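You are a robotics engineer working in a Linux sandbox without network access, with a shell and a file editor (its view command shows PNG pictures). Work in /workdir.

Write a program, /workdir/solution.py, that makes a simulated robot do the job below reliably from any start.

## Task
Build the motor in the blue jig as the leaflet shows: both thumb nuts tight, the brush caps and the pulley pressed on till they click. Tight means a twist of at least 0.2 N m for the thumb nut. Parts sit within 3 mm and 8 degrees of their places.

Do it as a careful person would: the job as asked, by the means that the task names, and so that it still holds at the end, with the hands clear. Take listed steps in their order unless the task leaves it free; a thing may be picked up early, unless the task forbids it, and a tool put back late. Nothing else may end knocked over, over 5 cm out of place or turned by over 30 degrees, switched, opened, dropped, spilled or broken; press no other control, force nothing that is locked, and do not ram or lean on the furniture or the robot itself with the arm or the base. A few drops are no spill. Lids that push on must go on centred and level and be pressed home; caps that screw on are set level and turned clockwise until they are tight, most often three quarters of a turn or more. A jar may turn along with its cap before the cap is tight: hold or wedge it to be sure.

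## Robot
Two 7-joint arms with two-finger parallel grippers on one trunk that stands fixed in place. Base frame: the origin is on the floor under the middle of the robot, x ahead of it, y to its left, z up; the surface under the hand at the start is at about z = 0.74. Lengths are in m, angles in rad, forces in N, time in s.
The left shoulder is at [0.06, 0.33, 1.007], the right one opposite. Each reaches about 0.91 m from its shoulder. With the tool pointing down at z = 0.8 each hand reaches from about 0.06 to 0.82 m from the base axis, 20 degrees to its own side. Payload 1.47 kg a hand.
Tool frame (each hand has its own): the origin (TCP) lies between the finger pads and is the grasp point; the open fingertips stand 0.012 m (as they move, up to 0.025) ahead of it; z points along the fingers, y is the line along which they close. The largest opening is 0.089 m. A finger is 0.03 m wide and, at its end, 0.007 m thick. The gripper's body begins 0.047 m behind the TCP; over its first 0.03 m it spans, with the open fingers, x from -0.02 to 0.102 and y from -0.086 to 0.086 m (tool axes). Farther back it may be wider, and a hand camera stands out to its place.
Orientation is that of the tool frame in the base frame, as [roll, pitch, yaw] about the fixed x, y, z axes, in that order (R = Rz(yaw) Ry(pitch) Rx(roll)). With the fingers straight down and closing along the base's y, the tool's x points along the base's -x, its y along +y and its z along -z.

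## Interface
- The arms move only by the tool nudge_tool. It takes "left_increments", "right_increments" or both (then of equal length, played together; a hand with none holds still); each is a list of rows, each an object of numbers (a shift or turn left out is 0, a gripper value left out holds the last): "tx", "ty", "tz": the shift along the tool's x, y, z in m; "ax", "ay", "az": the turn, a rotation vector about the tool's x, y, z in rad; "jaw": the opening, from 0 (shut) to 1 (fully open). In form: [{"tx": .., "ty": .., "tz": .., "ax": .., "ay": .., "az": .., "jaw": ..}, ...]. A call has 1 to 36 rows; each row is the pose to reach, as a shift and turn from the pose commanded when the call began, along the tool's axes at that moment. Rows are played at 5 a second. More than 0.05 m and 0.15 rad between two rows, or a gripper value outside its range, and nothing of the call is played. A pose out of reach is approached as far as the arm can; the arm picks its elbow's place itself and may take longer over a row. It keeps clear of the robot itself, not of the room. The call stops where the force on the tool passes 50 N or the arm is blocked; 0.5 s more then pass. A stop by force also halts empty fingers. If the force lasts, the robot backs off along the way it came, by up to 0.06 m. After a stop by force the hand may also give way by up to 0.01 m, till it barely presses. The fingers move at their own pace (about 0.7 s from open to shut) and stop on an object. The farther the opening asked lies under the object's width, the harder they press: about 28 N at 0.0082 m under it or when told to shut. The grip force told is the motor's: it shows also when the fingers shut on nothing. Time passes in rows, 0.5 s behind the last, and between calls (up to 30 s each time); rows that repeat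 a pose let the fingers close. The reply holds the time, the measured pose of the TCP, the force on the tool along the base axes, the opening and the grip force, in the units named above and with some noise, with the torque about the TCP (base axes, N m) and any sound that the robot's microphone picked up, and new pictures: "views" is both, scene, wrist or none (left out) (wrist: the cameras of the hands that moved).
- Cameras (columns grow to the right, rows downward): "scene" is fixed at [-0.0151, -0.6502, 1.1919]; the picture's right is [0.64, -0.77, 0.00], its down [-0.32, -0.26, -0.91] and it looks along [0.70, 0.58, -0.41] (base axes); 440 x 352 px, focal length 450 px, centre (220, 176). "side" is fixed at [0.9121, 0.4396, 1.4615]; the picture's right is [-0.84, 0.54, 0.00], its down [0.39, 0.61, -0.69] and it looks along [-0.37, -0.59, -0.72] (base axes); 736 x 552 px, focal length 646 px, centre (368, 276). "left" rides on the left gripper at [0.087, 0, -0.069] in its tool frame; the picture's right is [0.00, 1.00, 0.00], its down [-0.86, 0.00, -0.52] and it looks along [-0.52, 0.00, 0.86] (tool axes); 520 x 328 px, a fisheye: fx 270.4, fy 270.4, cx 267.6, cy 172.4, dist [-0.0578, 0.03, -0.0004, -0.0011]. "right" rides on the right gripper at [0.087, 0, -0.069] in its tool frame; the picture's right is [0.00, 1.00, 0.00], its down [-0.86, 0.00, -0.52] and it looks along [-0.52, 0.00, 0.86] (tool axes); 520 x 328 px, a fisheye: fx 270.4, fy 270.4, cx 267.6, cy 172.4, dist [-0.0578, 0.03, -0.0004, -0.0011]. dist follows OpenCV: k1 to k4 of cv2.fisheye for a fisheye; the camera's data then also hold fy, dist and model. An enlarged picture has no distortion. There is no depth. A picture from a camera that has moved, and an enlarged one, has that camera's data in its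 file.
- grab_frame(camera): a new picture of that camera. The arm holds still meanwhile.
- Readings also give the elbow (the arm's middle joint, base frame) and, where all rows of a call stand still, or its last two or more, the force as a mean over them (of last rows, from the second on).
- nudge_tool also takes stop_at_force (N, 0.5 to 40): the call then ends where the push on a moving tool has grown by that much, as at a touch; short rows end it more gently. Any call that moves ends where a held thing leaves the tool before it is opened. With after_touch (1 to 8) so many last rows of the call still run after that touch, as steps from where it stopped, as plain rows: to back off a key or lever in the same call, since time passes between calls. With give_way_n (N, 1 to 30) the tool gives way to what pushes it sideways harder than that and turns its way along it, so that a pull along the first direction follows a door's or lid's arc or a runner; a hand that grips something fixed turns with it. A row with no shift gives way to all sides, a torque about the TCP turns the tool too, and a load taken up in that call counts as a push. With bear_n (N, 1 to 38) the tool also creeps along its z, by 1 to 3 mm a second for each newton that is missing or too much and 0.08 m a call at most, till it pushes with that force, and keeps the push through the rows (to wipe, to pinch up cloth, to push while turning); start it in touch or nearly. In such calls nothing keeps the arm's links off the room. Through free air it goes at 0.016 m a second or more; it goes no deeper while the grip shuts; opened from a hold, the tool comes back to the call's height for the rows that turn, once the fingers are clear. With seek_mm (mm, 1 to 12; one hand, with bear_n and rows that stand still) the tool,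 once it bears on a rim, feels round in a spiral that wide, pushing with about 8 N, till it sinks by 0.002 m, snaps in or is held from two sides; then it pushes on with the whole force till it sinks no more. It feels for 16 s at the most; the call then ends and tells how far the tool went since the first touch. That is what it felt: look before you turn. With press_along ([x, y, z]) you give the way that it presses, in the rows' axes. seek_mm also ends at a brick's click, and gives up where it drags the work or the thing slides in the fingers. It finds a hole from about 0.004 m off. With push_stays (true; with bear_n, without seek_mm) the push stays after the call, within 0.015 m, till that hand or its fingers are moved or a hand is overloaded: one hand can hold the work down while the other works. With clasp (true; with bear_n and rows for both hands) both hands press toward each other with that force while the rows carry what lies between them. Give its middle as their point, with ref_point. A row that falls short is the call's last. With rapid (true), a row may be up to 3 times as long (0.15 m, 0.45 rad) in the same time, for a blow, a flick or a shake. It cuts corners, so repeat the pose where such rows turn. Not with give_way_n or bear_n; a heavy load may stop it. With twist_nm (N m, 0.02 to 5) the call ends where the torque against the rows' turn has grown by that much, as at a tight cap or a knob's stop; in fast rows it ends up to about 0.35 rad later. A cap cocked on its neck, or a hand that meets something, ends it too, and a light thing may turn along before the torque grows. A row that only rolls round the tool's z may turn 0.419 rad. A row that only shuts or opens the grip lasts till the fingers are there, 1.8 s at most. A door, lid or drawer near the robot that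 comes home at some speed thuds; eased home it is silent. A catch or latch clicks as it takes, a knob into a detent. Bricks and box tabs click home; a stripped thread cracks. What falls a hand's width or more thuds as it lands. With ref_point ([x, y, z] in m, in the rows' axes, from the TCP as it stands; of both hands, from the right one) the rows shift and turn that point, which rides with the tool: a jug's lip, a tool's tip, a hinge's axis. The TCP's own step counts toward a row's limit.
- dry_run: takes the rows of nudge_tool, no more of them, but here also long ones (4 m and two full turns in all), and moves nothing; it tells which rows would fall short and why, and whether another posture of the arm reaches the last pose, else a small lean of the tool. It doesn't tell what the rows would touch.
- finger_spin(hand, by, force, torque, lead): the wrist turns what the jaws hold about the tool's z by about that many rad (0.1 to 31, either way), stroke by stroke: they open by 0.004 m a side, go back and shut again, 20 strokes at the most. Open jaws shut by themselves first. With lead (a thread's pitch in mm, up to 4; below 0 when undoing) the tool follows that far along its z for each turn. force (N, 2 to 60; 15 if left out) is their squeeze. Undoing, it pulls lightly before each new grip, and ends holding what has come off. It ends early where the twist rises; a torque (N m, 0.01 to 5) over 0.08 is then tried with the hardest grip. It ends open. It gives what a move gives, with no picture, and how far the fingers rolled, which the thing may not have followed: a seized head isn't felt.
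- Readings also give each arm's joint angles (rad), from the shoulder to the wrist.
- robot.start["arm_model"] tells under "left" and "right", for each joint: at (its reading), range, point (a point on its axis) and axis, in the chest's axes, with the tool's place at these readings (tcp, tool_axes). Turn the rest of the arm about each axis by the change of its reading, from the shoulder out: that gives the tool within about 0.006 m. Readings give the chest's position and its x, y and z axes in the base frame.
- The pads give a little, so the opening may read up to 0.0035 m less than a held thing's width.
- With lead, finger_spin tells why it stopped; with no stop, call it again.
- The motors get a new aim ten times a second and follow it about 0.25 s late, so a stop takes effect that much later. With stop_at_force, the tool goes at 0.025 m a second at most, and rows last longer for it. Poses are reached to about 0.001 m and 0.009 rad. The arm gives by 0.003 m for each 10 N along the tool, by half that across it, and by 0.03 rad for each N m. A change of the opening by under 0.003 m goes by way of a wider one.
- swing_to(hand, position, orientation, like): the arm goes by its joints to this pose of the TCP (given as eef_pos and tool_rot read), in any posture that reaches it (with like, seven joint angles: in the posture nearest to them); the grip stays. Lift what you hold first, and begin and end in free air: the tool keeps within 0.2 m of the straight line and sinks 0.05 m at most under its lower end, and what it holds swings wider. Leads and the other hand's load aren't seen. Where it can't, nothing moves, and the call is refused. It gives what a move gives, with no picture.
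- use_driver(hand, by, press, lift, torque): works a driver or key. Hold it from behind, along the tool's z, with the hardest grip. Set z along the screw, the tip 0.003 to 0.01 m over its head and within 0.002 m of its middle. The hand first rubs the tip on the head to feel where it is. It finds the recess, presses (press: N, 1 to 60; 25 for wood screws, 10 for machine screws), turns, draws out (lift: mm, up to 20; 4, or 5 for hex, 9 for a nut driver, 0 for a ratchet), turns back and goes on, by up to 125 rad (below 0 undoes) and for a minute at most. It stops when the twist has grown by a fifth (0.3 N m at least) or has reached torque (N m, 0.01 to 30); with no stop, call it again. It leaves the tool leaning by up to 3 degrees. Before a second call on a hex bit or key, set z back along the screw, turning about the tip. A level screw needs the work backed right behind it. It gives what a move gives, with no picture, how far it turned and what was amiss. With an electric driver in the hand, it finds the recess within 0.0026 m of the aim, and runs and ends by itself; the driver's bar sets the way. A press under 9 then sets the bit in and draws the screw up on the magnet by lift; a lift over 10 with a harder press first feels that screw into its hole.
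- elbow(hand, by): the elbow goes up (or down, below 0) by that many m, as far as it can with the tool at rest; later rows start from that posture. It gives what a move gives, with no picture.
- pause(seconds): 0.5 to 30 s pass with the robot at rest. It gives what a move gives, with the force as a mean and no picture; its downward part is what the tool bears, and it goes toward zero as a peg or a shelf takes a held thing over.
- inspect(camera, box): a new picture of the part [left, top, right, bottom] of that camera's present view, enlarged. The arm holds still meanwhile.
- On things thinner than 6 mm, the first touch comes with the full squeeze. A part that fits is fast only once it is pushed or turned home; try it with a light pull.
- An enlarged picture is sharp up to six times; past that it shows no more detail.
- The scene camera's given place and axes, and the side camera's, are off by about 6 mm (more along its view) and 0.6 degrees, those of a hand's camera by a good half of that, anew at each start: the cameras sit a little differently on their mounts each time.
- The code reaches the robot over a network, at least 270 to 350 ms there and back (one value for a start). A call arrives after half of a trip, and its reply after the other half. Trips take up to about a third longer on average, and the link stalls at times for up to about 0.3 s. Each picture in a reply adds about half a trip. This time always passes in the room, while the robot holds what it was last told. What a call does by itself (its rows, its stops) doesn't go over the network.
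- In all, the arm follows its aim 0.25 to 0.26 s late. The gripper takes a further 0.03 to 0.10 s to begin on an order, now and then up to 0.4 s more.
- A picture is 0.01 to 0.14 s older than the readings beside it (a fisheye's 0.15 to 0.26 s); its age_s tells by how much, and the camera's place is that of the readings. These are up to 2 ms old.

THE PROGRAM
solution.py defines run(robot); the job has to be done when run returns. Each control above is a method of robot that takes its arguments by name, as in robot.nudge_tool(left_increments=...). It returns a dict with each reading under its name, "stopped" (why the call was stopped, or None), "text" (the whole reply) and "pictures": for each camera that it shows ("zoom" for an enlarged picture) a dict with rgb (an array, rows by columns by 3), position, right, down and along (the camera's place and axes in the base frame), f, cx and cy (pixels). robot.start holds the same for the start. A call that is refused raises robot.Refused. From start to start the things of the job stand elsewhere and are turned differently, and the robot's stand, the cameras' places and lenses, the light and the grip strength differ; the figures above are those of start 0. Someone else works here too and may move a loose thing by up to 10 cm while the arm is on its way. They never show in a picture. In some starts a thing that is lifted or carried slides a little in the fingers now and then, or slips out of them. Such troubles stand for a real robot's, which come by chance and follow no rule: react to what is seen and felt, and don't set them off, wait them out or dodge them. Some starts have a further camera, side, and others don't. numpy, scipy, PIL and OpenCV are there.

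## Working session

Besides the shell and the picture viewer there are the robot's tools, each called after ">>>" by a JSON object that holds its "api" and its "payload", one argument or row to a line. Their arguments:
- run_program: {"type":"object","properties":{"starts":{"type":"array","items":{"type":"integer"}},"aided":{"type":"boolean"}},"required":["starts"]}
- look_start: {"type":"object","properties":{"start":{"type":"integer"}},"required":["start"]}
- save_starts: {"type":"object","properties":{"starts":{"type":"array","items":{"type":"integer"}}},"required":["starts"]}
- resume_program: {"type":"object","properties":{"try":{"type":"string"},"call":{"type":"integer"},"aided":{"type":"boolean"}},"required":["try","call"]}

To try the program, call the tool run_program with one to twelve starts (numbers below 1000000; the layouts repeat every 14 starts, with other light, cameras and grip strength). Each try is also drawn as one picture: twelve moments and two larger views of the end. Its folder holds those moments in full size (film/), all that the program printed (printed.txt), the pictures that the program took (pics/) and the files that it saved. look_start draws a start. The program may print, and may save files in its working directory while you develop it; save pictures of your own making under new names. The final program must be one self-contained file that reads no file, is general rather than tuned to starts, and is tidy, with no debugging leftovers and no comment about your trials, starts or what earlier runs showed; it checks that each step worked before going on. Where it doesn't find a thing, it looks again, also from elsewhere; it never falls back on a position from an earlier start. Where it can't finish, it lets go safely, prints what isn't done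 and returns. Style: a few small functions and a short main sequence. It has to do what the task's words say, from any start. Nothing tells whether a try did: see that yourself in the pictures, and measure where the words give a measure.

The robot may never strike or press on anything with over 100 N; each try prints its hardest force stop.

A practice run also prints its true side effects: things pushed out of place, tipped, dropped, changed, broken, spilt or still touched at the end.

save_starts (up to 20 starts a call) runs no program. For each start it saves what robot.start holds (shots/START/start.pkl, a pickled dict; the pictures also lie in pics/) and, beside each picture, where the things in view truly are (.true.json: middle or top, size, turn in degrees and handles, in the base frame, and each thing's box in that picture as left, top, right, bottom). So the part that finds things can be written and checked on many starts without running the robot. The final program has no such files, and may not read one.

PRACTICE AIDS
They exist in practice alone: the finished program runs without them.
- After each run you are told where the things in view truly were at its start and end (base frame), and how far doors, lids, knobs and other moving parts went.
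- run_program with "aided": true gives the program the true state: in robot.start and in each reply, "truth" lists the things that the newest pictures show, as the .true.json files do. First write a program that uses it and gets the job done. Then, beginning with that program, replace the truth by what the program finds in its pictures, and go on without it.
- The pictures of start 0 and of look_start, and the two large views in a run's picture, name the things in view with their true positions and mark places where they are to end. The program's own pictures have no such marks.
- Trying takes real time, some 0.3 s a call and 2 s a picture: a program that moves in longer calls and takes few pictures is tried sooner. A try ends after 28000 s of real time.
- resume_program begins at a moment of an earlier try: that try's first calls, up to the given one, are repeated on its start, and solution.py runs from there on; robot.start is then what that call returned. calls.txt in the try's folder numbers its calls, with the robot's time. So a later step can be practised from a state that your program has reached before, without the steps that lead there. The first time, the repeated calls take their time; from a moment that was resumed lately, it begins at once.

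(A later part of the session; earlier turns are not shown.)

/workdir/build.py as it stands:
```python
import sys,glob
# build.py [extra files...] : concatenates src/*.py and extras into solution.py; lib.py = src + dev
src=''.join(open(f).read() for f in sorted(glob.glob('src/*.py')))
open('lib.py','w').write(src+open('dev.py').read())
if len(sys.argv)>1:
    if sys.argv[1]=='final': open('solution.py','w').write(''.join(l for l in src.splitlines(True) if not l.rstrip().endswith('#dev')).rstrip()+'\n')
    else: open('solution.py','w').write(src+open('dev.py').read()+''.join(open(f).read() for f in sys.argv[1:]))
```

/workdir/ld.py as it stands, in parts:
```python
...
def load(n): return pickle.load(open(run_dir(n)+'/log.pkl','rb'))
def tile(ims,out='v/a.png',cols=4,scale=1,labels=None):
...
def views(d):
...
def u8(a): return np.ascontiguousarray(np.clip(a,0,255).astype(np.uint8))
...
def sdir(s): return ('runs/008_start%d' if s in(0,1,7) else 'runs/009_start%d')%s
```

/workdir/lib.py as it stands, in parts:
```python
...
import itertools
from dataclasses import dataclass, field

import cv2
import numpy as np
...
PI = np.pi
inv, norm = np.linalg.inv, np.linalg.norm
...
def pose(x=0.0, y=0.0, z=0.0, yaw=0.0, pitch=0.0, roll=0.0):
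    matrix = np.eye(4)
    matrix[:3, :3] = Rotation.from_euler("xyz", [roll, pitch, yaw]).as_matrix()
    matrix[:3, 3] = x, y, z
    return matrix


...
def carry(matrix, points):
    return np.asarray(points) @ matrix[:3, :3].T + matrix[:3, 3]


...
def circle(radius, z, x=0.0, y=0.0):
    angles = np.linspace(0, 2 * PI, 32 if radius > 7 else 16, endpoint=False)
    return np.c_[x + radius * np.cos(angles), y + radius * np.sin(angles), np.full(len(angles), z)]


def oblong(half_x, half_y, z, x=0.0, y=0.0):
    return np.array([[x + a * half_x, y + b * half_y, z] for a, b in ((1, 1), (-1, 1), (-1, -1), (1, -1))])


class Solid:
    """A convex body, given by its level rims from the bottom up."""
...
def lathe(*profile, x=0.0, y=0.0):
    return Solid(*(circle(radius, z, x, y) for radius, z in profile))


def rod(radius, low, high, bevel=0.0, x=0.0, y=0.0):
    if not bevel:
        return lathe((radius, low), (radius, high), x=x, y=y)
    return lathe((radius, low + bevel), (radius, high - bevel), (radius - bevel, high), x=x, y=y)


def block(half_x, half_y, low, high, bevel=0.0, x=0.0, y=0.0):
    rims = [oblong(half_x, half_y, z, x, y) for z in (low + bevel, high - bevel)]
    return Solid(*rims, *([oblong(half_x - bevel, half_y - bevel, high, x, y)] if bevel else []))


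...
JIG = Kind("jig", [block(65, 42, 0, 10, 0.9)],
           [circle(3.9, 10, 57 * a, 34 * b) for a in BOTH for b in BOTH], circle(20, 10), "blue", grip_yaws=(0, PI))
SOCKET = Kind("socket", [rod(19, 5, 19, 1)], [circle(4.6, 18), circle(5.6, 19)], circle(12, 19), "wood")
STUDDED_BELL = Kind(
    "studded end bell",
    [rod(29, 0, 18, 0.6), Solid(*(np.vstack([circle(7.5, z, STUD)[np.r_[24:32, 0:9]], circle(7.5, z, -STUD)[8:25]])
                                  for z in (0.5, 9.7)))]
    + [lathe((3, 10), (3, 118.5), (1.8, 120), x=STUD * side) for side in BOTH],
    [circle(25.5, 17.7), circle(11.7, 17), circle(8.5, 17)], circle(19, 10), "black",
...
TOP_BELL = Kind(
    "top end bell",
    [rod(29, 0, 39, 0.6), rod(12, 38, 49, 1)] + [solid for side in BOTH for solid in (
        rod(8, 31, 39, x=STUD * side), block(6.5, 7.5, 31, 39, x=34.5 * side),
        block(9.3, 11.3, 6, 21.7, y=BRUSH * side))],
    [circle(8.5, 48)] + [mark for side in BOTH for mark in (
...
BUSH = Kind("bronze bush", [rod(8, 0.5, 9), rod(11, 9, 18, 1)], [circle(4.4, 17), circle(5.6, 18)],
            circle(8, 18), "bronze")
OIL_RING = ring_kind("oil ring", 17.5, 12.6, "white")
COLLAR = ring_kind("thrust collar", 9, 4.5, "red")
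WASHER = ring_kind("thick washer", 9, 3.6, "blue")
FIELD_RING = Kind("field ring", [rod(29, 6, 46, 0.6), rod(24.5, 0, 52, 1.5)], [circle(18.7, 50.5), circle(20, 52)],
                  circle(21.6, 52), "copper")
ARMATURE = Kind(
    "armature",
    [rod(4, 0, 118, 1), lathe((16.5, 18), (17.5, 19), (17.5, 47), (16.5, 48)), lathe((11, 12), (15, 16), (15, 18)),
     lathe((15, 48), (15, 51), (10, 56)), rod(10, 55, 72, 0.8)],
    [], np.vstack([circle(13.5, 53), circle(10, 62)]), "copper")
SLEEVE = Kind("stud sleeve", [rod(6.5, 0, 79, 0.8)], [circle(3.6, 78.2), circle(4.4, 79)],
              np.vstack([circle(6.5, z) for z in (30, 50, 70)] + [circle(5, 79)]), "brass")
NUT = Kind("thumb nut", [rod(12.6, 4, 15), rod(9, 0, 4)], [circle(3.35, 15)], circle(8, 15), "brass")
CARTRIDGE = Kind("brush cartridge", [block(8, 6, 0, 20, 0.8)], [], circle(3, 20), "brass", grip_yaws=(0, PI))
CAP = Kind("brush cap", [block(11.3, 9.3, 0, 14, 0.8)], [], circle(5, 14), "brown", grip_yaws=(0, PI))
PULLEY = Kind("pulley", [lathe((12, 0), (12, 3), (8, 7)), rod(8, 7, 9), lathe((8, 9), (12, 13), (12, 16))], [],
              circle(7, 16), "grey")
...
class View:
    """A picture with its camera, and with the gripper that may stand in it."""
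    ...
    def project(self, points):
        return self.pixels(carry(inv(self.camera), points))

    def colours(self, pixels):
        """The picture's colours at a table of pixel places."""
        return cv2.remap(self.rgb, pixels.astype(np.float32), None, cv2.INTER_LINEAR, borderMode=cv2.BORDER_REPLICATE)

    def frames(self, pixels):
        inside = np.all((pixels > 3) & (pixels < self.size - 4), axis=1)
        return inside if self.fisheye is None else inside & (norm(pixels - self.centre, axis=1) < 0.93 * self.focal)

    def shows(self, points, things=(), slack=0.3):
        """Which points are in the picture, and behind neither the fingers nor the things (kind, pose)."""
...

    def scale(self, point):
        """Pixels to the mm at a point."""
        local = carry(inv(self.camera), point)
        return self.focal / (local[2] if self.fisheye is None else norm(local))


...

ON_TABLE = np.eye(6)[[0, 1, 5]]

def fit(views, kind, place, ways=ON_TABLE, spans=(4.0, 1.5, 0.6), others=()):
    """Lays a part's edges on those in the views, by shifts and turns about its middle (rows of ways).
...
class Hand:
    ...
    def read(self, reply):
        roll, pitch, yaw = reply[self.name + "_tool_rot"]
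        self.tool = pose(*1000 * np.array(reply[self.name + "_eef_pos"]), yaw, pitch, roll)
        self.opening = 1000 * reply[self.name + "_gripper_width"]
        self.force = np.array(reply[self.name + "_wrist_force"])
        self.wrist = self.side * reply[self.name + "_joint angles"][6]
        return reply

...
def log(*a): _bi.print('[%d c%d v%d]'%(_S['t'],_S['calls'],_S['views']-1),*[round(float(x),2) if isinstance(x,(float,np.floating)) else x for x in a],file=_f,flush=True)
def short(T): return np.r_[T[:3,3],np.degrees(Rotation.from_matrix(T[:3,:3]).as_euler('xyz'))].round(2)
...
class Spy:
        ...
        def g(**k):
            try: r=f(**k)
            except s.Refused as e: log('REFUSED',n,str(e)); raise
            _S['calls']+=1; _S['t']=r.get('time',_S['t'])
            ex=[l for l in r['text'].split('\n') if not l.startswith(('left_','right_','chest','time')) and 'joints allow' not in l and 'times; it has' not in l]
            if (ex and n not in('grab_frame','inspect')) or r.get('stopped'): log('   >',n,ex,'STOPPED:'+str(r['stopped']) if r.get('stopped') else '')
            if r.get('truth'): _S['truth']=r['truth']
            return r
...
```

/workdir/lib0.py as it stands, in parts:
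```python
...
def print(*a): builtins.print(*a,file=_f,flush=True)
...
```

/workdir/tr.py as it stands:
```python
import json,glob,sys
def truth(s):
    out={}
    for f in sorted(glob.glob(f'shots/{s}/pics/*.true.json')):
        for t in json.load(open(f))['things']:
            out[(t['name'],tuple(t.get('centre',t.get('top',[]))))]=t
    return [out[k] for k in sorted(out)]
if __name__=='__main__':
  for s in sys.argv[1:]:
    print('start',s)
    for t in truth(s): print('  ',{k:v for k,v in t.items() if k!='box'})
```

View /workdir/v/a.png

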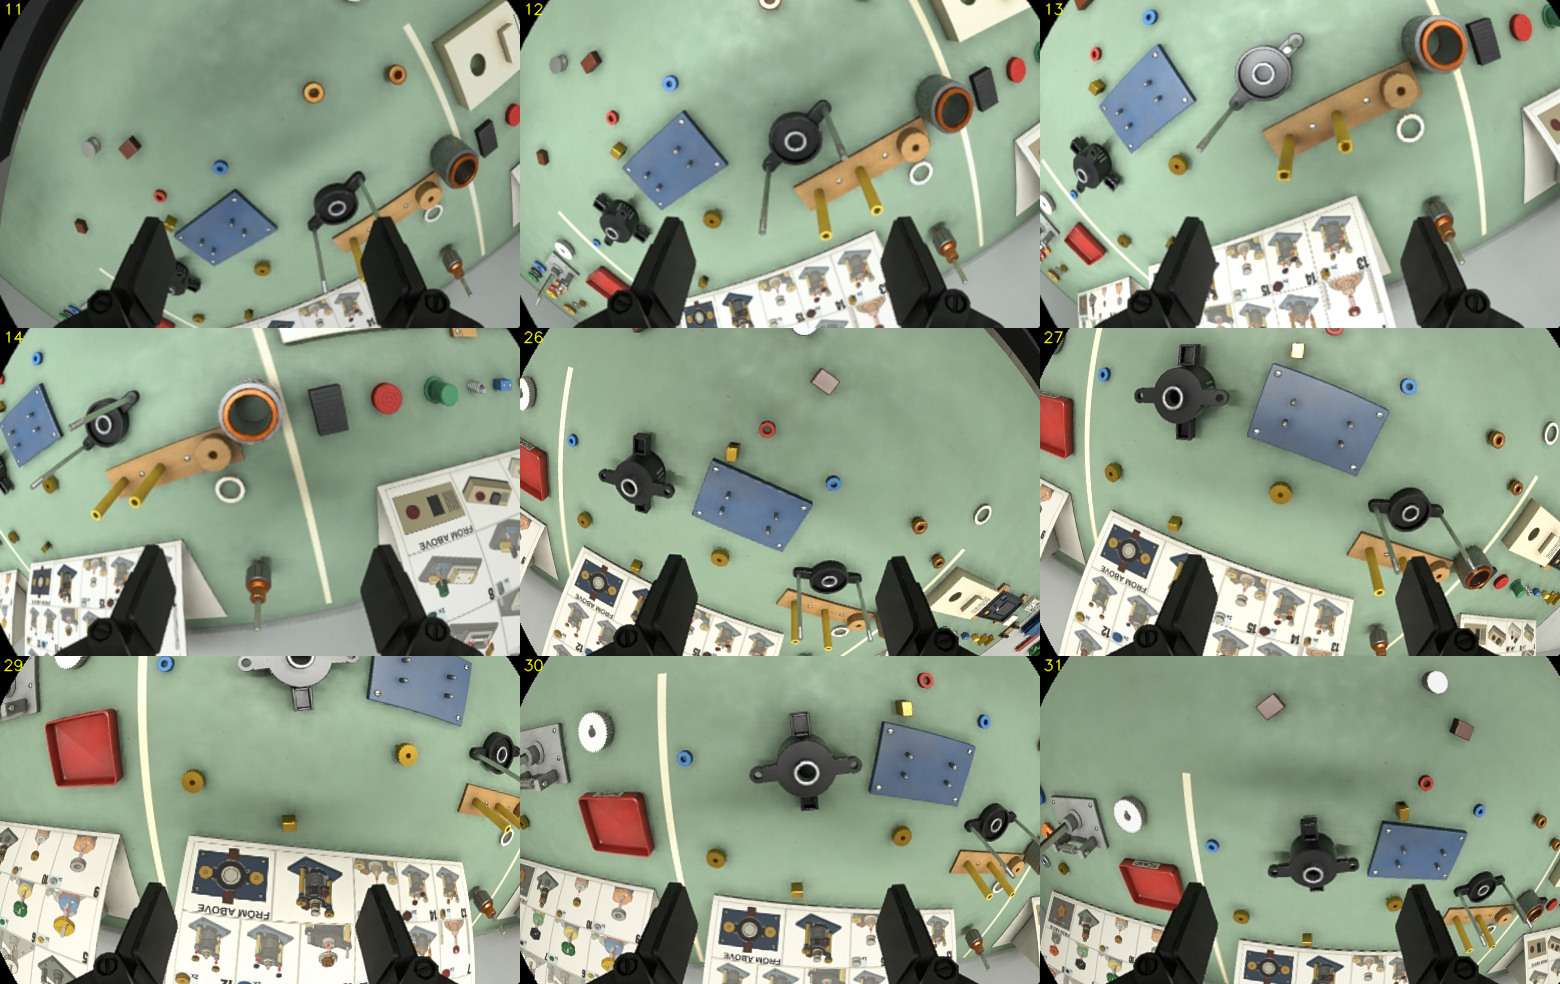

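```bash
cd /workdir && cat > sv.py <<'E'
from ld import *
from lib import *
from tr import truth
import re,time
C=pickle.load(open('cals.pkl','rb'))
def survey(s):
    V=views(sdir(s)); o=open(sdir(s)+'/out.txt').read(); out=[]
    for h in('left','right'):
        for i in eval(re.search(r'survey %s (.*)'%h,o)[1]):
            v=V[i]; v.camera=v.tool@C[s,h][0]; out.append(v)
    return out,C[s,'left'][1]
E
cat > t.py <<'E'
from sv import *
ims=[]
for s in (0,5,7):
    V,J=survey(s)
    xs,ys=np.meshgrid(np.arange(280,920,1.5),np.arange(-420,420,1.5)+J[1,3],indexing='ij')
    st=[];ms=[]
    for v in V:
        L=np.log(v.rgb+8); g=L[...,1]-(L[...,0]+L[...,2])/2
        ok=(v.rgb.min(2)>50); ok&=g>np.percentile(g[ok],50)
        tab=np.median(L[ok],axis=0); t=L-tab
        ch=t-t.mean(2,keepdims=True)
        nt=((norm(ch,axis=2)>.075)|(abs(t.mean(2))>.8)).astype(np.float32)
        G=np.c_[xs.ravel(),ys.ravel(),np.full(xs.size,747.)]; uv=v.project(G); fr=v.frames(uv).reshape(xs.shape)
        m=np.zeros(nt.shape,np.uint8)
        for so in v.fingers: cv2.fillConvexPoly(m,cv2.convexHull(v.project(carry(v.tool,so.corners)).astype(np.int32)),1)
        m=cv2.dilate(m,np.ones((9,9),np.uint8))
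        uv=uv.reshape(*xs.shape,2).astype(np.float32); fr&=cv2.remap(m,uv,None,0)==0
        st.append(np.where(fr[...,None],cv2.remap(t,uv,None,1),np.nan)); ms.append(np.where(fr,cv2.remap(nt,uv,None,1),np.nan))
        if s==0: print(np.exp(tab)-8)
    ims+=[u8(np.nan_to_num(np.exp(np.nanmedian(st,0))*[133,158,130]-8)),u8(np.nan_to_num(np.nanmean(ms,0))*255)]
tile(ims,cols=2)
E
python3 t.py 2>&1 | grep -v -i "warn\|nanm"
```

```text
[159. 186. 158.]
[137. 161. 137.]
[161. 189. 161.]
[161. 188. 160.]
[145. 169. 144.]
[145. 170. 145.]
[159. 186. 158.]
[142. 166. 142.]
[149. 173. 144.]
[147. 171. 142.]
[153. 177. 148.]
[141. 162. 135.]
[153. 176. 147.]
[147. 170. 142.]
[138. 160. 133.]
[136. 158. 130.]
[122. 141. 116.]
[143. 166. 138.]
[139. 160. 132.]
[125. 144. 120.]
```

View /workdir/v/a.png

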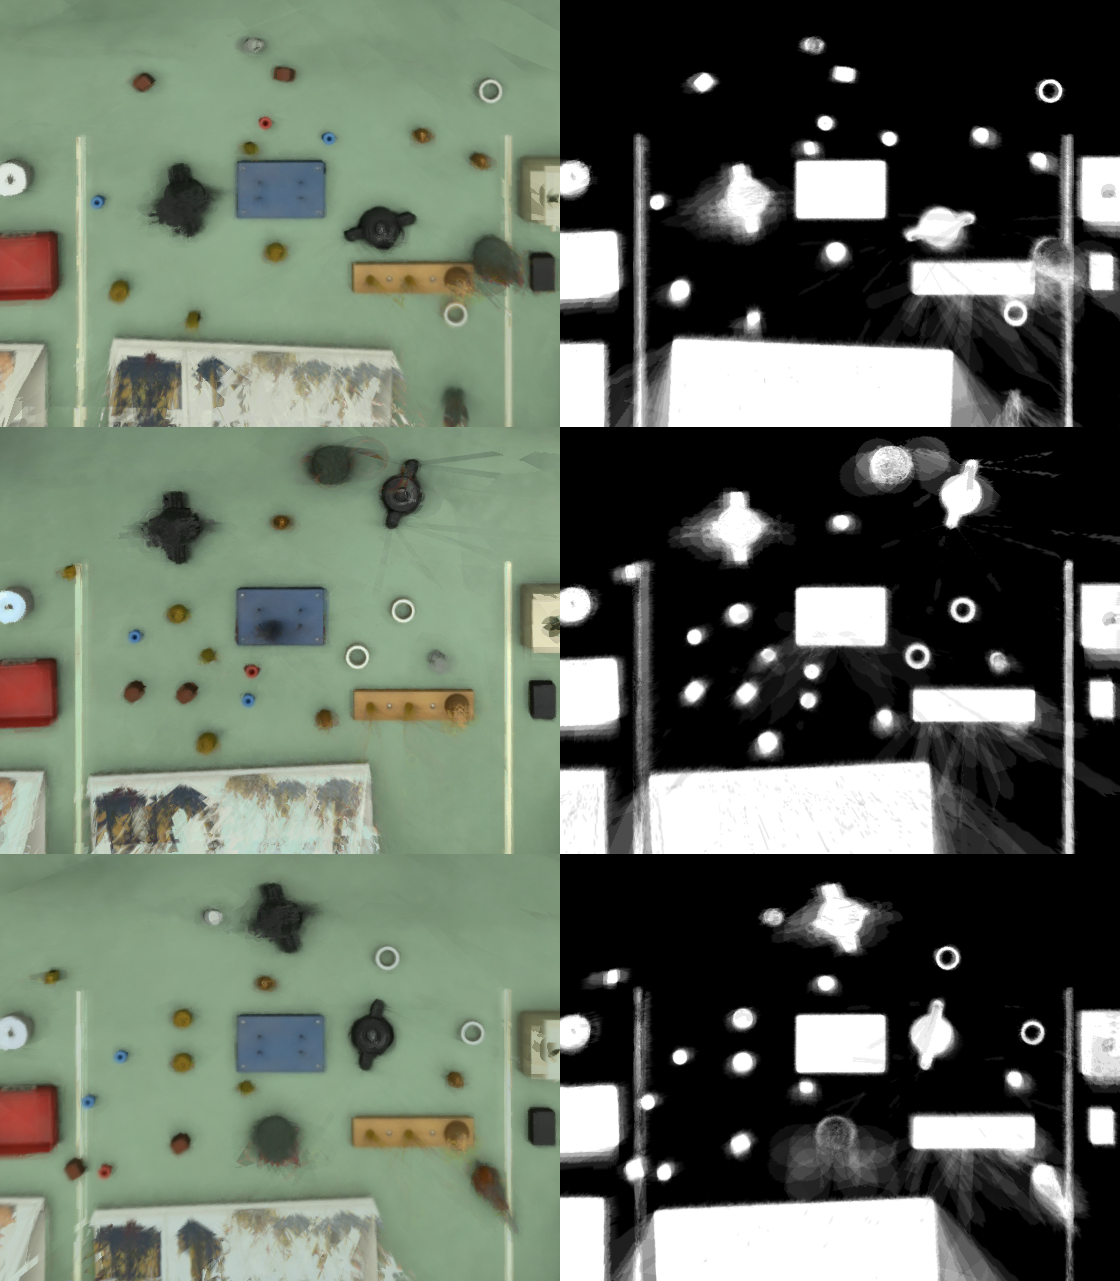

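```bash
cd /workdir && cat > t.py <<'E'
from sv import *
K={k.name:k for k in (STUDDED_BELL,TOP_BELL,BUSH,OIL_RING,COLLAR,WASHER,FIELD_RING,ARMATURE,SLEEVE,NUT,CARTRIDGE,CAP,PULLEY,SOCKET,JIG)}
R={}
ex={0:[('brush cap',403,-350),('brush cap',392,-141),('pulley',348,-186)],5:[('brush cap',280+1.5*(691-427),55-420+1.5*134),('brush cap',280+1.5*(692-427),55-420+1.5*187),('pulley',280+1.5*(660-427),55-420+1.5*437)],7:[('brush cap',280+1.5*(1143-854),-95-420+1.5*180),('pulley',280+1.5*(917-854),-95-420+1.5*213)]}
for s in range(14):
    V,J=survey(s)
    for v in V:
        L=np.log(v.rgb+8); g=L[...,1]-(L[...,0]+L[...,2])/2
        ok=(v.rgb.min(2)>50); ok&=g>np.percentile(g[ok],50)
        v.tab=np.median(L[ok],axis=0)
    print(s,[ (np.exp(V[i].tab)-8).round() for i in (0,-1)],end='; ')
    its=[(t['name'],t['centre'][0]*1e3,t['centre'][1]*1e3,t['foot_top_z'][0]*1e3) for t in truth(s) if t['tilt']<10]+[(*e,740) for e in ex.get(s,[])]+[('jig',*J[:3,3]),('socket',J[0,3]+135,J[1,3]+263,740)]
    for n,x,y,z in its:
        k=K[n]; T=pose(x,y,z); c=[]
        for v in V:
            P=carry(T,k.patch); ok=v.shows(P,[(k,T)],2)
            if ok.sum()>5 and v.scale(P[0])>.65: c.append(np.median(np.log(v.colours(v.project(P[ok])[None])[0]+8)-v.tab,axis=0))
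        if len(c)<3: print('few',s,n,x,y,len(c))
        if c: R.setdefault(n,[]).append(np.median(c,0))
print()
for n,c in R.items():
    c=np.array(c); f=np.c_[c.mean(1),c[:,0]-c[:,1],c[:,1]-c[:,2]]
    print('%-18s'%n,len(c),np.median(f,0),f.std(0),f.min(0),f.max(0))
E
python3 t.py 2>&1 | grep -v -i "warn\|nanm"
```

```text
0 [array([159., 186., 158.], dtype=float32), array([125., 144., 120.], dtype=float32)]; few 0 armature 877.0 114.0 2
few 0 studded end bell 621.0 4.0 0
1 [array([137., 161., 132.], dtype=float32), array([108., 129., 110.], dtype=float32)]; few 1 studded end bell 428.0 32.0 0
2 [array([121., 137., 108.], dtype=float32), array([148., 158., 126.], dtype=float32)]; few 2 studded end bell 425.0 87.0 0
3 [array([142., 155., 125.], dtype=float32), array([164., 186., 150.], dtype=float32)]; few 3 studded end bell 422.0 95.0 0
4 [array([118., 138., 116.], dtype=float32), array([144., 164., 137.], dtype=float32)]; few 4 studded end bell 394.0 241.0 0
5 [array([109., 120.,  89.], dtype=float32), array([163., 167., 121.], dtype=float32)]; few 5 studded end bell 381.0 237.0 0
6 [array([105., 128., 109.], dtype=float32), array([100., 124., 106.], dtype=float32)]; few 6 oil ring 799.0 363.0 2
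few 6 studded end bell 371.0 205.0 0
7 [array([177., 195., 158.], dtype=float32), array([154., 170., 136.], dtype=float32)]; few 7 studded end bell 551.0 42.0 0
8 [array([114., 126., 100.], dtype=float32), array([135., 147., 117.], dtype=float32)]; few 8 studded end bell 535.0 14.0 0
9 [array([173., 189., 148.], dtype=float32), array([166., 167., 125.], dtype=float32)]; few 9 oil ring 811.0 346.0 2
few 9 studded end bell 440.0 14.0 0
10 [array([141., 154., 123.], dtype=float32), array([128., 146., 120.], dtype=float32)]; few 10 oil ring 840.0 139.0 2
few 10 studded end bell 472.0 -158.0 0
11 [array([123., 137., 106.], dtype=float32), array([131., 148., 116.], dtype=float32)]; few 11 studded end bell 424.0 -58.0 0
12 [array([127., 147., 118.], dtype=float32), array([106., 123.,  97.], dtype=float32)]; few 12 studded end bell 463.0 77.0 0
13 [array([132., 156., 129.], dtype=float32), array([110., 131., 116.], dtype=float32)]; few 13 studded end bell 597.0 143.0 0

armature           13 [-0.82  0.62  0.45] [0.06 0.04 0.05] [-0.91  0.53  0.38] [-0.71  0.66  0.53]
bronze bush        28 [-0.34  0.47  0.36] [0.08 0.03 0.03] [-0.52  0.42  0.3 ] [-0.15  0.51  0.45]
brush cartridge    28 [-0.43  0.36  0.79] [0.09 0.02 0.05] [-0.56  0.3   0.62] [-0.13  0.4   0.88]
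field ring         14 [-0.6   0.67  0.39] [0.14 0.05 0.04] [-0.68  0.52  0.3 ] [-0.13  0.73  0.43]
oil ring           28 [ 0.43  0.13 -0.1 ] [0.06 0.03 0.02] [ 0.36  0.08 -0.16] [ 0.58  0.16 -0.07]
stud sleeve        28 [-0.25  0.24  0.47] [0.04 0.03 0.06] [-0.35  0.17  0.35] [-0.16  0.3   0.65]
thick washer       28 [-0.05 -0.23 -0.45] [0.05 0.03 0.03] [-0.19 -0.27 -0.52] [ 0.02 -0.17 -0.41]
thrust collar      14 [-0.29  0.78 -0.03] [0.04 0.04 0.02] [-0.34  0.71 -0.07] [-0.19  0.86  0.01]
thumb nut          14 [-0.43  0.37  0.85] [0.07 0.01 0.03] [-0.57  0.35  0.77] [-0.31  0.4   0.87]
top end bell       14 [-0.88  0.14 -0.15] [0.06 0.01 0.01] [-0.93  0.13 -0.18] [-0.73  0.16 -0.13]
brush cap          5 [-0.66  0.57  0.12] [0.08 0.02 0.04] [-0.67  0.55  0.05] [-0.45  0.61  0.14]
pulley             3 [ 0.32  0.14 -0.13] [0.13 0.01 0.03] [ 0.08  0.12 -0.18] [ 0.37  0.14 -0.11]
jig                14 [-0.2  -0.04 -0.38] [0.05 0.03 0.02] [-0.35 -0.05 -0.4 ] [-0.17  0.07 -0.32]
socket             14 [-0.    0.37  0.26] [0.02 0.01 0.01] [-0.05  0.36  0.24] [0.04 0.39 0.27]
```

```bash
cd /workdir && cat > src/b_parts.py <<'E'
# ---------------------------------------------------------------- the parts

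@dataclass(eq=False)
class Kind:
    """The shape and look of a kind of part, and how it is gripped."""
    name: str
    solids: list
    marks: list                 # further edges that show from above, such as bores
    tone: tuple                 # its colour, as View.tones measures it
    patch: tuple                # radius and height of a ring that has this colour
    width: float = 0.0          # across the fingers
    grip_height: float = 0.0    # of the fingertips over its foot
    grip_yaws: tuple = ()       # where the camera may point, in its own frame; none for a round part
    grip_xs: tuple = (0.0,)     # where along its own x the fingers may close
    count: int = 1

    def __post_init__(self):
        self.corners = np.vstack([solid.corners for solid in self.solids])
        self.height = self.corners[:, 2].max()
        self.middle = np.array([0.0, 0.0, self.height / 2])
        self.radius = norm(self.corners[:, :2], axis=1).max()
        self.size = norm(self.corners - self.middle, axis=1).max()


@dataclass(eq=False)
class Thing:
    kind: Kind
    place: np.ndarray

    def __iter__(self):
        return iter((self.kind, self.place))

    @property
    def middle(self):
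        return carry(self.place, self.kind.middle)

    @property
    def upright(self):
        return self.place[2, 2] > 0.9


STUD, BRUSH = 46.0, 40.5
BOTH = (-1, 1)
BLACK, WHITE, GREY = (-0.9, 0.14, -0.15), (0.43, 0.13, -0.1), (0.15, 0.14, -0.14)
RED, BLUE, NAVY, BROWN = (-0.3, 0.75, -0.03), (-0.1, -0.22, -0.44), (-0.2, -0.04, -0.38), (-0.66, 0.57, 0.12)
BRASS, BRONZE, COPPER, WOOD = (-0.43, 0.35, 0.78), (-0.45, 0.47, 0.38), (-0.7, 0.62, 0.42), (0.0, 0.37, 0.26)


def ring_kind(name, radius, bore, tone, grip_height, count):
    return Kind(name, [rod(radius, 0, 8, 0.8)], [circle(bore, 7.2), circle(bore + 0.8, 8)],
                tone, ((radius + bore) / 2, 7), 2 * radius, grip_height, count=count)


JIG = Kind("jig", [block(65, 42, 0, 10, 0.9)],
           [circle(3.9, 10, 57 * a, 34 * b) for a in BOTH for b in BOTH], NAVY, (35, 7), grip_yaws=(0, PI))
SOCKET = Kind("socket", [rod(19, 5, 19, 1)], [circle(4.6, 18), circle(5.6, 19)], WOOD, (14, 20))
STUDDED_BELL = Kind(
    "studded end bell",
    [rod(29, 0, 18, 0.6), Solid(*(np.vstack([circle(7.5, z, STUD)[np.r_[24:32, 0:9]], circle(7.5, z, -STUD)[8:25]])
                                  for z in (0.5, 9.7)))]
    + [lathe((3, 10), (3, 118.5), (1.8, 120), x=STUD * side) for side in BOTH],
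    [circle(25.5, 17.7), circle(11.7, 17), circle(8.5, 17)], BLACK, (24, 14),
    6, 88, (-PI / 2, PI / 2), (-STUD, STUD))
TOP_BELL = Kind(
    "top end bell",
    [rod(29, 0, 39, 0.6), rod(12, 38, 49, 1)] + [solid for side in BOTH for solid in (
        rod(8, 31, 39, x=STUD * side), block(6.5, 7.5, 31, 39, x=34.5 * side),
        block(9.3, 11.3, 6, 21.7, y=BRUSH * side))],
    [circle(8.5, 48)] + [mark for side in BOTH for mark in (
        circle(4.1, 39, STUD * side), oblong(6.6, 8.6, 21.7, y=BRUSH * side))], BLACK, (24, 20), 58, 24, (0, PI))
BUSH = Kind("bronze bush", [rod(8, 0.5, 9), rod(11, 9, 18, 1)], [circle(4.4, 17), circle(5.6, 18)],
            BRONZE, (8, 14), 22, 10.5, count=2)
OIL_RING = ring_kind("oil ring", 17.5, 12.6, WHITE, 2.0, 2)
COLLAR = ring_kind("thrust collar", 9, 4.5, RED, 1.5, 1)
WASHER = ring_kind("thick washer", 9, 3.6, BLUE, 1.5, 2)
FIELD_RING = Kind("field ring", [rod(29, 6, 46, 0.6), rod(24.5, 0, 52, 1.5)], [circle(18.7, 50.5), circle(20, 52)],
                  COPPER, (21.6, 52), 58, 20)
ARMATURE = Kind(
    "armature",
    [rod(4, 0, 118, 1), lathe((16.5, 18), (17.5, 19), (17.5, 47), (16.5, 48)), lathe((11, 12), (15, 16), (15, 18)),
     lathe((15, 48), (15, 51), (10, 56)), rod(10, 55, 72, 0.8)], [], COPPER, (7, 64), 20, 57.5)
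SLEEVE = Kind("stud sleeve", [rod(6.5, 0, 79, 0.8)], [circle(3.6, 78.2), circle(4.4, 79)],
              BRASS, (3, 64), 13, 57, count=2)
NUT = Kind("thumb nut", [rod(12.6, 4, 15), rod(9, 0, 4)], [circle(3.35, 15)], BRASS, (10, 14), 26, 6, count=2)
CARTRIDGE = Kind("brush cartridge", [block(8, 6, 0, 20, 0.8)], [], BRASS, (4, 14), 12, 13, (0, PI), (-6, 6), 2)
CAP = Kind("brush cap", [block(11.3, 9.3, 0, 14, 0.8)], [], BROWN, (7, 7), 18.6, 3, (0, PI), (-6, 6), 2)
PULLEY = Kind("pulley", [lathe((12, 0), (12, 3), (8, 7)), rod(8, 7, 9), lathe((8, 9), (12, 13), (12, 16))], [],
              GREY, (8, 14), 24, 1.5)
PARTS = [TOP_BELL, STUDDED_BELL, FIELD_RING, SLEEVE, OIL_RING, NUT, BUSH, CARTRIDGE, CAP, COLLAR, WASHER, PULLEY,
         ARMATURE]


E
python3 - <<'E'
import re
p='/workdir/src/c_view.py'; s=open(p).read()
s=s.replace('''    def scale(self, point):''','''    @cached_property
    def tones(self):
        """Brightness, red over green and green over blue, each against the green table; nan on the fingers."""
        tones = np.log(self.rgb + 8) @ np.float32([[1 / 3, 1, 0], [1 / 3, -1, 1], [1 / 3, 0, -1]])
        lit = tones[self.rgb.min(axis=2) >= min(50, np.median(self.rgb.min(axis=2)))]
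        green = lit[:, 2] - lit[:, 1]
        tones -= np.median(lit[green >= np.median(green)], axis=0)
        hidden = np.zeros(tones.shape[:2], np.uint8)
        for solid in self.fingers:
            cv2.fillConvexPoly(hidden, cv2.convexHull(self.project(carry(self.tool, solid.corners)).astype(np.int32)), 1)
        tones[cv2.dilate(hidden, np.ones((9, 9))) > 0] = np.nan
        return tones

    def scale(self, point):''')
open(p,'w').write(s)
p='/workdir/src/a_geom.py'; s=open(p).read()
s=s.replace("from dataclasses import dataclass, field\n","from dataclasses import dataclass\nfrom functools import cached_property\n")
open(p,'w').write(s)
E
cat > src/e_find.py <<'E'
# ---------------------------------------------------------------- finding things

class Chart:
    """Several views laid onto level planes; on each plane, what lies at that height comes out sharp."""
    CELL = 2.0

    def __init__(self, views, table, low, high):
        self.views, self.table = views, table
        self.grid = np.dstack(np.meshgrid(*(np.arange(a, b, self.CELL) for a, b in zip(low, high)), indexing="ij"))
        self.planes = {}

    def plane(self, height):
        """The median tones of the views at a height over the table."""
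        if height not in self.planes:
            points = np.insert(self.grid.reshape(-1, 2), 2, self.table + height, axis=1)
            layers = []
            for view in self.views:
                pixels = view.project(points)
                pixels[~view.frames(pixels)] = -9
                layers.append(cv2.remap(view.tones, np.float32(pixels.reshape(self.grid.shape)), None, cv2.INTER_LINEAR,
                                        borderValue=(np.nan,) * 3))
            layers = np.sort(np.stack(layers, axis=-1))
            seen = np.isfinite(layers).sum(axis=-1, keepdims=True)
            middle = np.concatenate([(seen - 1) // 2, seen // 2], axis=-1)
            self.planes[height] = np.nan_to_num(np.take_along_axis(layers, middle, axis=-1).mean(axis=-1))
        return self.planes[height]

    def likeness(self, tone, height):
        return np.exp(-0.5 * norm((self.plane(height) - tone) / (np.abs(tone) * 0.2 + [0.3, 0.04, 0.05]), axis=2) ** 2)

    def spots(self, tone, radius, height, outside, count):
        """The best places for a ring of this tone with none of it farther outside, as (merit, point)."""
        reach = int(outside / self.CELL) + 2
        radii = self.CELL * np.hypot(*np.mgrid[-reach:reach + 1, -reach:reach + 1])
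        inner, outer = abs(radii - radius) < 1.5, abs(radii - outside) < 2
        merit = cv2.filter2D(self.likeness(tone, height), -1, inner / inner.sum() - outer / outer.sum())
        peaks = (merit == ndimage.maximum_filter(merit, 13)) & (merit > max(0.1, 0.3 * merit.max()))
        found = [(value, np.r_[point, self.table + height]) for value, point in zip(merit[peaks], self.grid[peaks])]
        return sorted(found, key=lambda spot: -spot[0])[:count]

    def best_views(self, point, others):
        views = [view for view in self.views if view.shows(point[None], others)[0]]
        return sorted(views, key=lambda view: -view.scale(point))[:5]

    def candidates(self, kind, others, attitudes=(np.eye(4),)):
        """Places where the views show such a part, apart from the other things, as (merit, thing), the best first."""
        found = []
        for attitude in attitudes:
            radius, height = kind.patch
            anchor = carry(attitude, [0, 0, height])
            lowest = carry(attitude, kind.corners)[:, 2].min()
            turn = PI if kind.grip_yaws else 0.0
            if abs(attitude[2, 2]) < 0.99:
                radius, turn = 4, 2 * PI
            outside = min(kind.radius, kind.patch[0] + 7) + 7
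            for merit, spot in self.spots(kind.tone, radius, round(anchor[2] - lowest), outside, kind.count + 4):
                if any(covers(other, spot) for other in others):
                    continue
                near = [other for other in others if norm(other.middle - spot) < 110]
                views = self.best_views(spot, near)
                guesses = [pose(*spot[:2], self.table - lowest, yaw) @ pose(*-anchor[:2]) @ attitude
                           for yaw in np.linspace(0, turn, int(turn * kind.size / 11) + 1, endpoint=False)]
                place = max((fit(views[:3], kind, guess, spans=(6,)) for guess in guesses), key=lambda hit: hit[1])[0]
                place = fit(views, kind, place, SHIFTS, (kind.height / 10 + 2, 2), near)[0]
                place, support = fit(views, kind, place, UPRIGHT, (1.5,), near)
                found.append((support * merit ** 0.25, Thing(kind, place)))
                log('   cand', kind.name, merit, support, short(place))  #dev
        return sorted(found, key=lambda hit: -hit[0])


def covers(thing, point):
    """Whether a point lies within the thing, as seen from above."""
    shadow = cv2.convexHull(np.float32(carry(thing.place, thing.kind.corners)[:, :2]))
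    return cv2.pointPolygonTest(shadow, (float(point[0]), float(point[1])), False) > 0


E
sed -i 's/^ON_TABLE = np.eye(6)\[\[0, 1, 5\]\]/ON_TABLE, SHIFTS, UPRIGHT = np.eye(6)[[0, 1, 5]], np.eye(6)[:3], np.eye(6)[[0, 1, 2, 5]]/' src/c_view.py
python3 build.py; cat > t.py <<'E'
from sv import *
import lib
lib.log=lambda *a:None
for s in map(int,sys.argv[1:]):
    V,J=survey(s); t=time.time()
    ch=Chart(V,740,(290,J[1,3]-385),(920,J[1,3]+385)); things=[]; out=[]
    for k in PARTS+[SOCKET]:
        c=ch.candidates(k,things); things+=[x[1] for x in c[:k.count]]
        e=[]
        for m,th in c[:k.count]:
            d=[th.middle-np.array(q['centre'])*1e3 for q in truth(s) if q['name']==k.name]
            e.append('%.0f'%min(map(norm,d)) if d else 'z%.0f'%(th.place[2,3]-740))
        out.append('%s %s|%s e%s'%(k.name[-9:],' '.join('%.2f'%x[0] for x in c[:k.count]),'%.2f'%c[k.count][0] if len(c)>k.count else '-',','.join(e)))
    print(s,round(time.time()-t),'; '.join(out).replace('0.','.'),flush=True)
E
export OMP_NUM_THREADS=1 OPENBLAS_NUM_THREADS=1; (python3 t.py 0 1 2 > o1 2>&1 &  python3 t.py 5 7 10 >o2 2>&1; wait; cat o1 o2)
```

```text
0 20  end bell .56|.33 e1;  end bell .72|.32 e1; ield ring .75|.26 e1; ud sleeve .73 .71|- e1,1; oil ring .85 .78|.37 e1,1; thumb nut .92 .86|- e241,0; onze bush .82 .78|.29 e1,0; cartridge .85 .80|- e1,1; brush cap .84 .82|- ez-0,z-0; st collar .77|.35 e1; ck washer .90 .89|- e1,0; pulley .82|.48 ez0; armature .67|.24 e1; socket .69|.30 ez5
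1 18  end bell .64|.31 e1;  end bell .78|.29 e1; ield ring .78|- e1; ud sleeve .81 .79|- e1,1; oil ring .82 .77|.33 e1,1; thumb nut .85 .84|.25 e63,1; onze bush .83 .77|.36 e1,0; cartridge .84 .82|- e1,1; brush cap .82 .81|- ez0,z0; st collar .73|.36 e0; ck washer .84 .79|- e1,1; pulley .78|.45 ez-0; armature .69|- e1; socket .72|.32 ez5
2 19  end bell .57|.32 e1;  end bell .81|.31 e1; ield ring .78|- e2; ud sleeve .79 .78|- e1,2; oil ring .87 .83|.37 e1,2; thumb nut .90 .83|.26 e158,1; onze bush .83 .78|.37 e1,1; cartridge .85 .82|- e1,1; brush cap .86 .83|- ez-1,z-1; st collar .84|.36 e0; ck washer .88 .86|- e1,1; pulley .77|.51 ez0; armature .69|- e1; socket .71|.33 ez3
5 20  end bell .61|.36 e1;  end bell .82|.33 e1; ield ring .71|- e1; ud sleeve .80 .79|- e1,1; oil ring .90 .86|.36 e0,1; thumb nut .85 .78|.36 e1,197; onze bush .86 .82|.31 e0,1; cartridge .81 .74|- e1,1; brush cap .80 .80|- ez-0,z0; st collar .73|.36 e1; ck washer .83 .83|- e2,1; pulley .81|.43 ez0; armature .70|- e0; socket .75|.36 ez5
7 17  end bell .62|.30 e1;  end bell .74|.29 e1; ield ring .75|- e1; ud sleeve .76 .72|- e1,1; oil ring .78 .76|.30 e1,1; thumb nut .82 .80|.30 e1,65; onze bush .82 .72|.35 e1,1; cartridge .78 .78|- e2,2; brush cap .86 .75|- ez-2,z-2; st collar .67|.35 e2; ck washer .84 .83|- e1,1; pulley .76|.31 ez0; armature |- e; socket .71|.30 ez5
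10 19  end bell .64|.31 e1;  end bell .71|.29 e1; ield ring .69|- e1; ud sleeve .63 .63|- e3,1; oil ring .78 .62|.32 e1,2; thumb nut .81 .77|- e0,164; onze bush .76 .72|.29 e1,1; cartridge .79 .78|- e1,1; brush cap .72 .72|- ez-1,z0; st collar .60|.29 e1; ck washer .82 .82|- e1,1; pulley .80|.35 ez0; armature .63|- e1; socket .66|.29 ez4
```

```bash
cd /workdir && sed -i 's/SOCKET = Kind("socket", .*/SOCKET = Kind("socket", [rod(19, 5, 24, 1)], [circle(4.6, 23), circle(5.6, 24)], WOOD, (14, 20))/' src/b_parts.py && python3 build.py && cp t.py rect.py && export OMP_NUM_THREADS=1 OPENBLAS_NUM_THREADS=1; (python3 t.py 3 4 6 8 > o1 2>&1 &  python3 t.py 9 11 12 13 >o2 2>&1; wait; cat o1 o2); cat meas.py | head -30; ls runs/00[2-5]_start0/pics | head -60
```

```text
3 28  end bell .67|.32 e1;  end bell .70|.31 e1; ield ring .71|- e2; ud sleeve .64 .60|- e3,3; oil ring .71 .70|.32 e1,1; thumb nut .84 .75|.38 e1,289; onze bush .79 .77|.28 e1,2; cartridge .76 .73|- e1,2; brush cap .84 .79|- ez1,z0; st collar .72|.36 e2; ck washer .82 .80|- e2,2; pulley .76|.37 ez-0; armature .62|- e0; socket .70|.27 ez-1
4 29  end bell .32|.31 e439;  end bell .36|.32 e439; ield ring .73|- e1; ud sleeve .76 .71|- e1,1; oil ring .82 .78|.37 e1,0; thumb nut .82 .79|.25 e1,333; onze bush .83 .78|.24 e1,1; cartridge .82 .80|- e1,0; brush cap .86 .85|- ez-0,z-0; st collar .73|.39 e1; ck washer .88 .78|- e1,1; pulley .37|.37 ez-0; armature .60|- e1; socket .72|.28 ez0
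6 29  end bell .64|.29 e1;  end bell .71|.32 e2; ield ring .68|- e2; ud sleeve .69 .65|- e1,0; oil ring .76 .66|.33 e1,1; thumb nut .85 .84|.26 e1,169; onze bush .74 .65|.27 e1,1; cartridge .86 .80|- e1,1; brush cap .84 .81|- ez1,z-1; st collar .70|.38 e1; ck washer .87 .86|- e2,1; pulley .82|.36 ez-0; armature .59|- e1; socket .69|.27 ez-0
8 28  end bell .33|.31 e476;  end bell .27|.27 e484; ield ring .71|- e1; ud sleeve .79 .76|- e1,1; oil ring .81 .79|.34 e1,1; thumb nut .85 .72|.24 e303,1; onze bush .77 .76|.34 e1,1; cartridge .77 .76|- e1,1; brush cap .85 .78|- ez0,z0; st collar .75|.34 e1; ck washer .84 .77|- e0,1; pulley .84|.46 ez1; armature .70|- e1; socket .72|.29 ez0
9 29  end bell .36|.28 e199;  end bell .31|.28 e201; ield ring .75|- e1; ud sleeve .80 .74|- e1,1; oil ring .78 .75|.33 e1,1; thumb nut .86 .81|- e0,544; onze bush .82 .78|.27 e1,1; cartridge .76 .75|- e1,2; brush cap .87 .86|- ez-1,z-1; st collar .79|.34 e1; ck washer .86 .77|- e1,1; pulley .83|.37 ez-0; armature .71|- e1; socket .76|.30 ez0
11 29  end bell .68|.31 e2;  end bell .74|.30 e2; ield ring .75|- e1; ud sleeve .70 .67|- e2,1; oil ring .80 .75|.33 e0,2; thumb nut .88 .75|- e1,285; onze bush .81 .79|.26 e1,1; cartridge .73 .69|- e1,0; brush cap .80 .80|- ez0,z1; st collar .64|.37 e1; ck washer .87 .82|- e1,2; pulley .71|.40 ez1; armature .68|- e1; socket .70|.30 ez0
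12 29  end bell .51|.33 e3;  end bell .80|.34 e1; ield ring .75|- e1; ud sleeve .77 .76|- e1,1; oil ring .87 .77|.36 e1,1; thumb nut .85 .80|- e126,2; onze bush .83 .80|.32 e1,1; cartridge .77 .73|- e0,1; brush cap .84 .79|- ez1,z2; st collar .65|.35 e1; ck washer .86 .83|- e2,1; pulley .87|.47 ez-1; armature .64|- e1; socket .78|.31 ez-1
13 27  end bell .37|.28 e323;  end bell .37|.26 e319; ield ring .73|- e1; ud sleeve .83 .82|- e2,1; oil ring .84 .80|.37 e1,1; thumb nut .86 .81|.30 e1,231; onze bush .83 .83|.29 e1,0; cartridge .84 .77|- e2,1; brush cap .89 .84|- ez-1,z-1; st collar .60|.32 e2; ck washer .87 .85|- e1,1; pulley .81|.38 ez-1; armature .67|.26 e1; socket .75|.30 ez0
from cal0 import *
Q=np.array([[0,-.8559,-.5172],[1,0,0],[0,-.5172,.8559]]); c0=np.array([.0867,0,-.0693])
def eef(l):
    p=l['pic'];C=np.array([p['right'],p['down'],p['along']]).T
    return dict(p,position=l['P']+C@Q.T@c0)
import os
if not os.path.exists('m0.pkl'):
  M={}
  for hand in('right','left'):
    V=[l for l in L if l['hand']==hand]; C=[contour(l['pic']) for l in V]; P=[eef(l) for l in V]
    def res(x):
        X=np.array([[a*.042,b*.065,0] for a in(1,-1) for b in(1,-1)])+[.56395,-.14483,.749]
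        return np.concatenate([dist(C[i],proj(fix(P[i],x[:6]),X)) for i in range(8)])
    r=least_squares(res,np.zeros(6),loss='soft_l1',f_scale=.3,x_scale=1e-3)
    r=least_squares(res,r.x,loss='cauchy',f_scale=.3,x_scale=1e-3); M[hand]=r.x; print(r.x*1000,np.median(abs(r.fun)))
  pickle.dump(M,open('m0.pkl','wb'))
M=pickle.load(open('m0.pkl','rb'))
A={}
for n in(6,7):
    for l in load(n):
        A.setdefault(l['tag'],[]).append(fix(eef(l),M[l['hand']]) if l['hand'] in M else l['pic'])
def plane(p,O,ex,ey,xr,yr,px=640,gamma=1,step=5):
    s=px/max(xr[1]-xr[0],yr[1]-yr[0]); xs=np.arange(xr[0],xr[1],1/s); ys=np.arange(yr[1],yr[0],-1/s)
    G=np.array(O)+(xs[None,:,None]*np.array(ex)+ys[:,None,None]*np.array(ey))/1000
    uv=proj(p,G.reshape(-1,3)).reshape(len(ys),len(xs),2).astype(np.float32)
    im=cv2.remap(p['rgb'],uv,None,cv2.INTER_CUBIC); im=(255*(im/255.)**gamma).astype(np.uint8); g=im.copy()
    for x in range(int(np.ceil(xr[0]/step))*step,int(xr[1])+1,step):
        u=int(round((x-xr[0])*s)); cv2.line(g,(u,0),(u,9999),(255,0,255) if x%(2*step)==0 else (0,255,255))
    for y in range(int(np.ceil(yr[0]/step))*step,int(yr[1])+1,step):
        v=int(round((yr[1]-y)*s)); cv2.line(g,(0,v),(9999,v),(255,0,255) if y%(2*step)==0 else (0,255,255))
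runs/002_start0/pics:
000_left.json
000_left.png
000_right.json
000_right.png
000_scene.json
000_scene.png
000_side.json
000_side.png
001_zoom.json
001_zoom.png
002_zoom.json
002_zoom.png
003_zoom.json
003_zoom.png
004_zoom.json
004_zoom.png
005_zoom.json
005_zoom.png
006_zoom.json
006_zoom.png
007_zoom.json
007_zoom.png
008_zoom.json
008_zoom.png

runs/003_start0/pics:
000_left.json
000_left.png
000_right.json
000_right.png
000_scene.json
000_scene.png
000_side.json
000_side.png
002_right.json
002_right.png
002_scene.json
002_scene.png
003_zoom.json
003_zoom.png
004_zoom.json
004_zoom.png
005_zoom.json
005_zoom.png
006_zoom.json
006_zoom.png
007_zoom.json
007_zoom.png
008_zoom.json
008_zoom.png
009_zoom.json
009_zoom.png
010_zoom.json
010_zoom.png
011_zoom.json
011_zoom.png
012_zoom.json
012_zoom.png
014_zoom.json
```

```bash
cd /workdir && cat > t.py <<'E'
from sv import *
import lib
ims=[]
for s in (4,8):
    V,J=survey(s); t=time.time()
    ch=Chart(V,740,(290,J[1,3]-385),(920,J[1,3]+385)); things=[]; out=[]
    print([q['centre'] for q in truth(s) if 'bell' in q['name']])
    for k in (TOP_BELL,PULLEY): ch.candidates(k,[])
    A=np.linalg.inv(np.float32([[1 / 3, 1, 0], [1 / 3, -1, 1], [1 / 3, 0, -1]]))
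    ims+=[u8(np.exp(ch.plane(20)@A)*[133,158,130]-8),u8(255*ch.likeness(BLACK,20)),u8(255*ch.likeness(GREY,14))]
tile(ims,cols=3)
E
python3 t.py
```

```text
[[0.394, 0.241, 0.8], [0.543, -0.171, 0.764]]
[0 c0 v-1]    cand top end bell 0.68 0.36 [393.18 241.31 734.15   0.     0.     4.17]
[0 c0 v-1]    cand top end bell 0.6 0.26 [ 563.12 -176.95  740.8     0.      0.     20.62]
[0 c0 v-1]    cand top end bell 0.39 0.28 [680.29 371.79 729.24   0.     0.   126.33]
[0 c0 v-1]    cand top end bell 0.31 0.42 [ 865.71 -128.22  734.24    0.      0.      5.82]
[0 c0 v-1]    cand top end bell 0.3 0.41 [ 917.59 -225.92  741.51    0.      0.     67.49]
[0 c0 v-1]    cand pulley 0.52 0.42 [ 537.43 -383.06  738.09    0.      0.      0.  ]
[0 c0 v-1]    cand pulley 0.44 0.66 [393.18 241.4  742.83   0.     0.     0.  ]
[0 c0 v-1]    cand pulley 0.39 0.47 [ 803.9  -361.49  737.34    0.      0.      0.  ]
[0 c0 v-1]    cand pulley 0.38 0.45 [ 834.96 -282.88  736.27    0.      0.      0.  ]
[0 c0 v-1]    cand pulley 0.37 0.47 [ 828.72 -209.4   739.61    0.      0.      0.  ]
[[0.535, 0.014, 0.8], [0.429, -0.449, 0.764]]
[0 c0 v-1]    cand top end bell 0.83 0.32 [ 430.58 -467.42  729.22    0.      0.     14.33]
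[0 c0 v-1]    cand top end bell 0.68 0.37 [534.67  14.62 727.56   0.     0.   139.  ]
[0 c0 v-1]    cand top end bell 0.41 0.24 [678.36 223.67 728.19   0.     0.   144.67]
[0 c0 v-1]    cand top end bell 0.28 0.39 [ 824.15 -186.48  744.5     0.      0.      8.17]
[0 c0 v-1]    cand pulley 0.77 0.89 [ 614.39 -313.6   740.57    0.      0.      0.  ]
[0 c0 v-1]    cand pulley 0.55 0.41 [ 537.14 -531.96  741.17    0.      0.      0.  ]
[0 c0 v-1]    cand pulley 0.51 0.36 [ 846.73 -348.2   737.38    0.      0.      0.  ]
[0 c0 v-1]    cand pulley 0.46 0.41 [ 846.76 -347.95  738.05    0.      0.      0.  ]
[0 c0 v-1]    cand pulley 0.41 0.58 [ 805.86 -110.31  745.55    0.      0.      0.  ]
```

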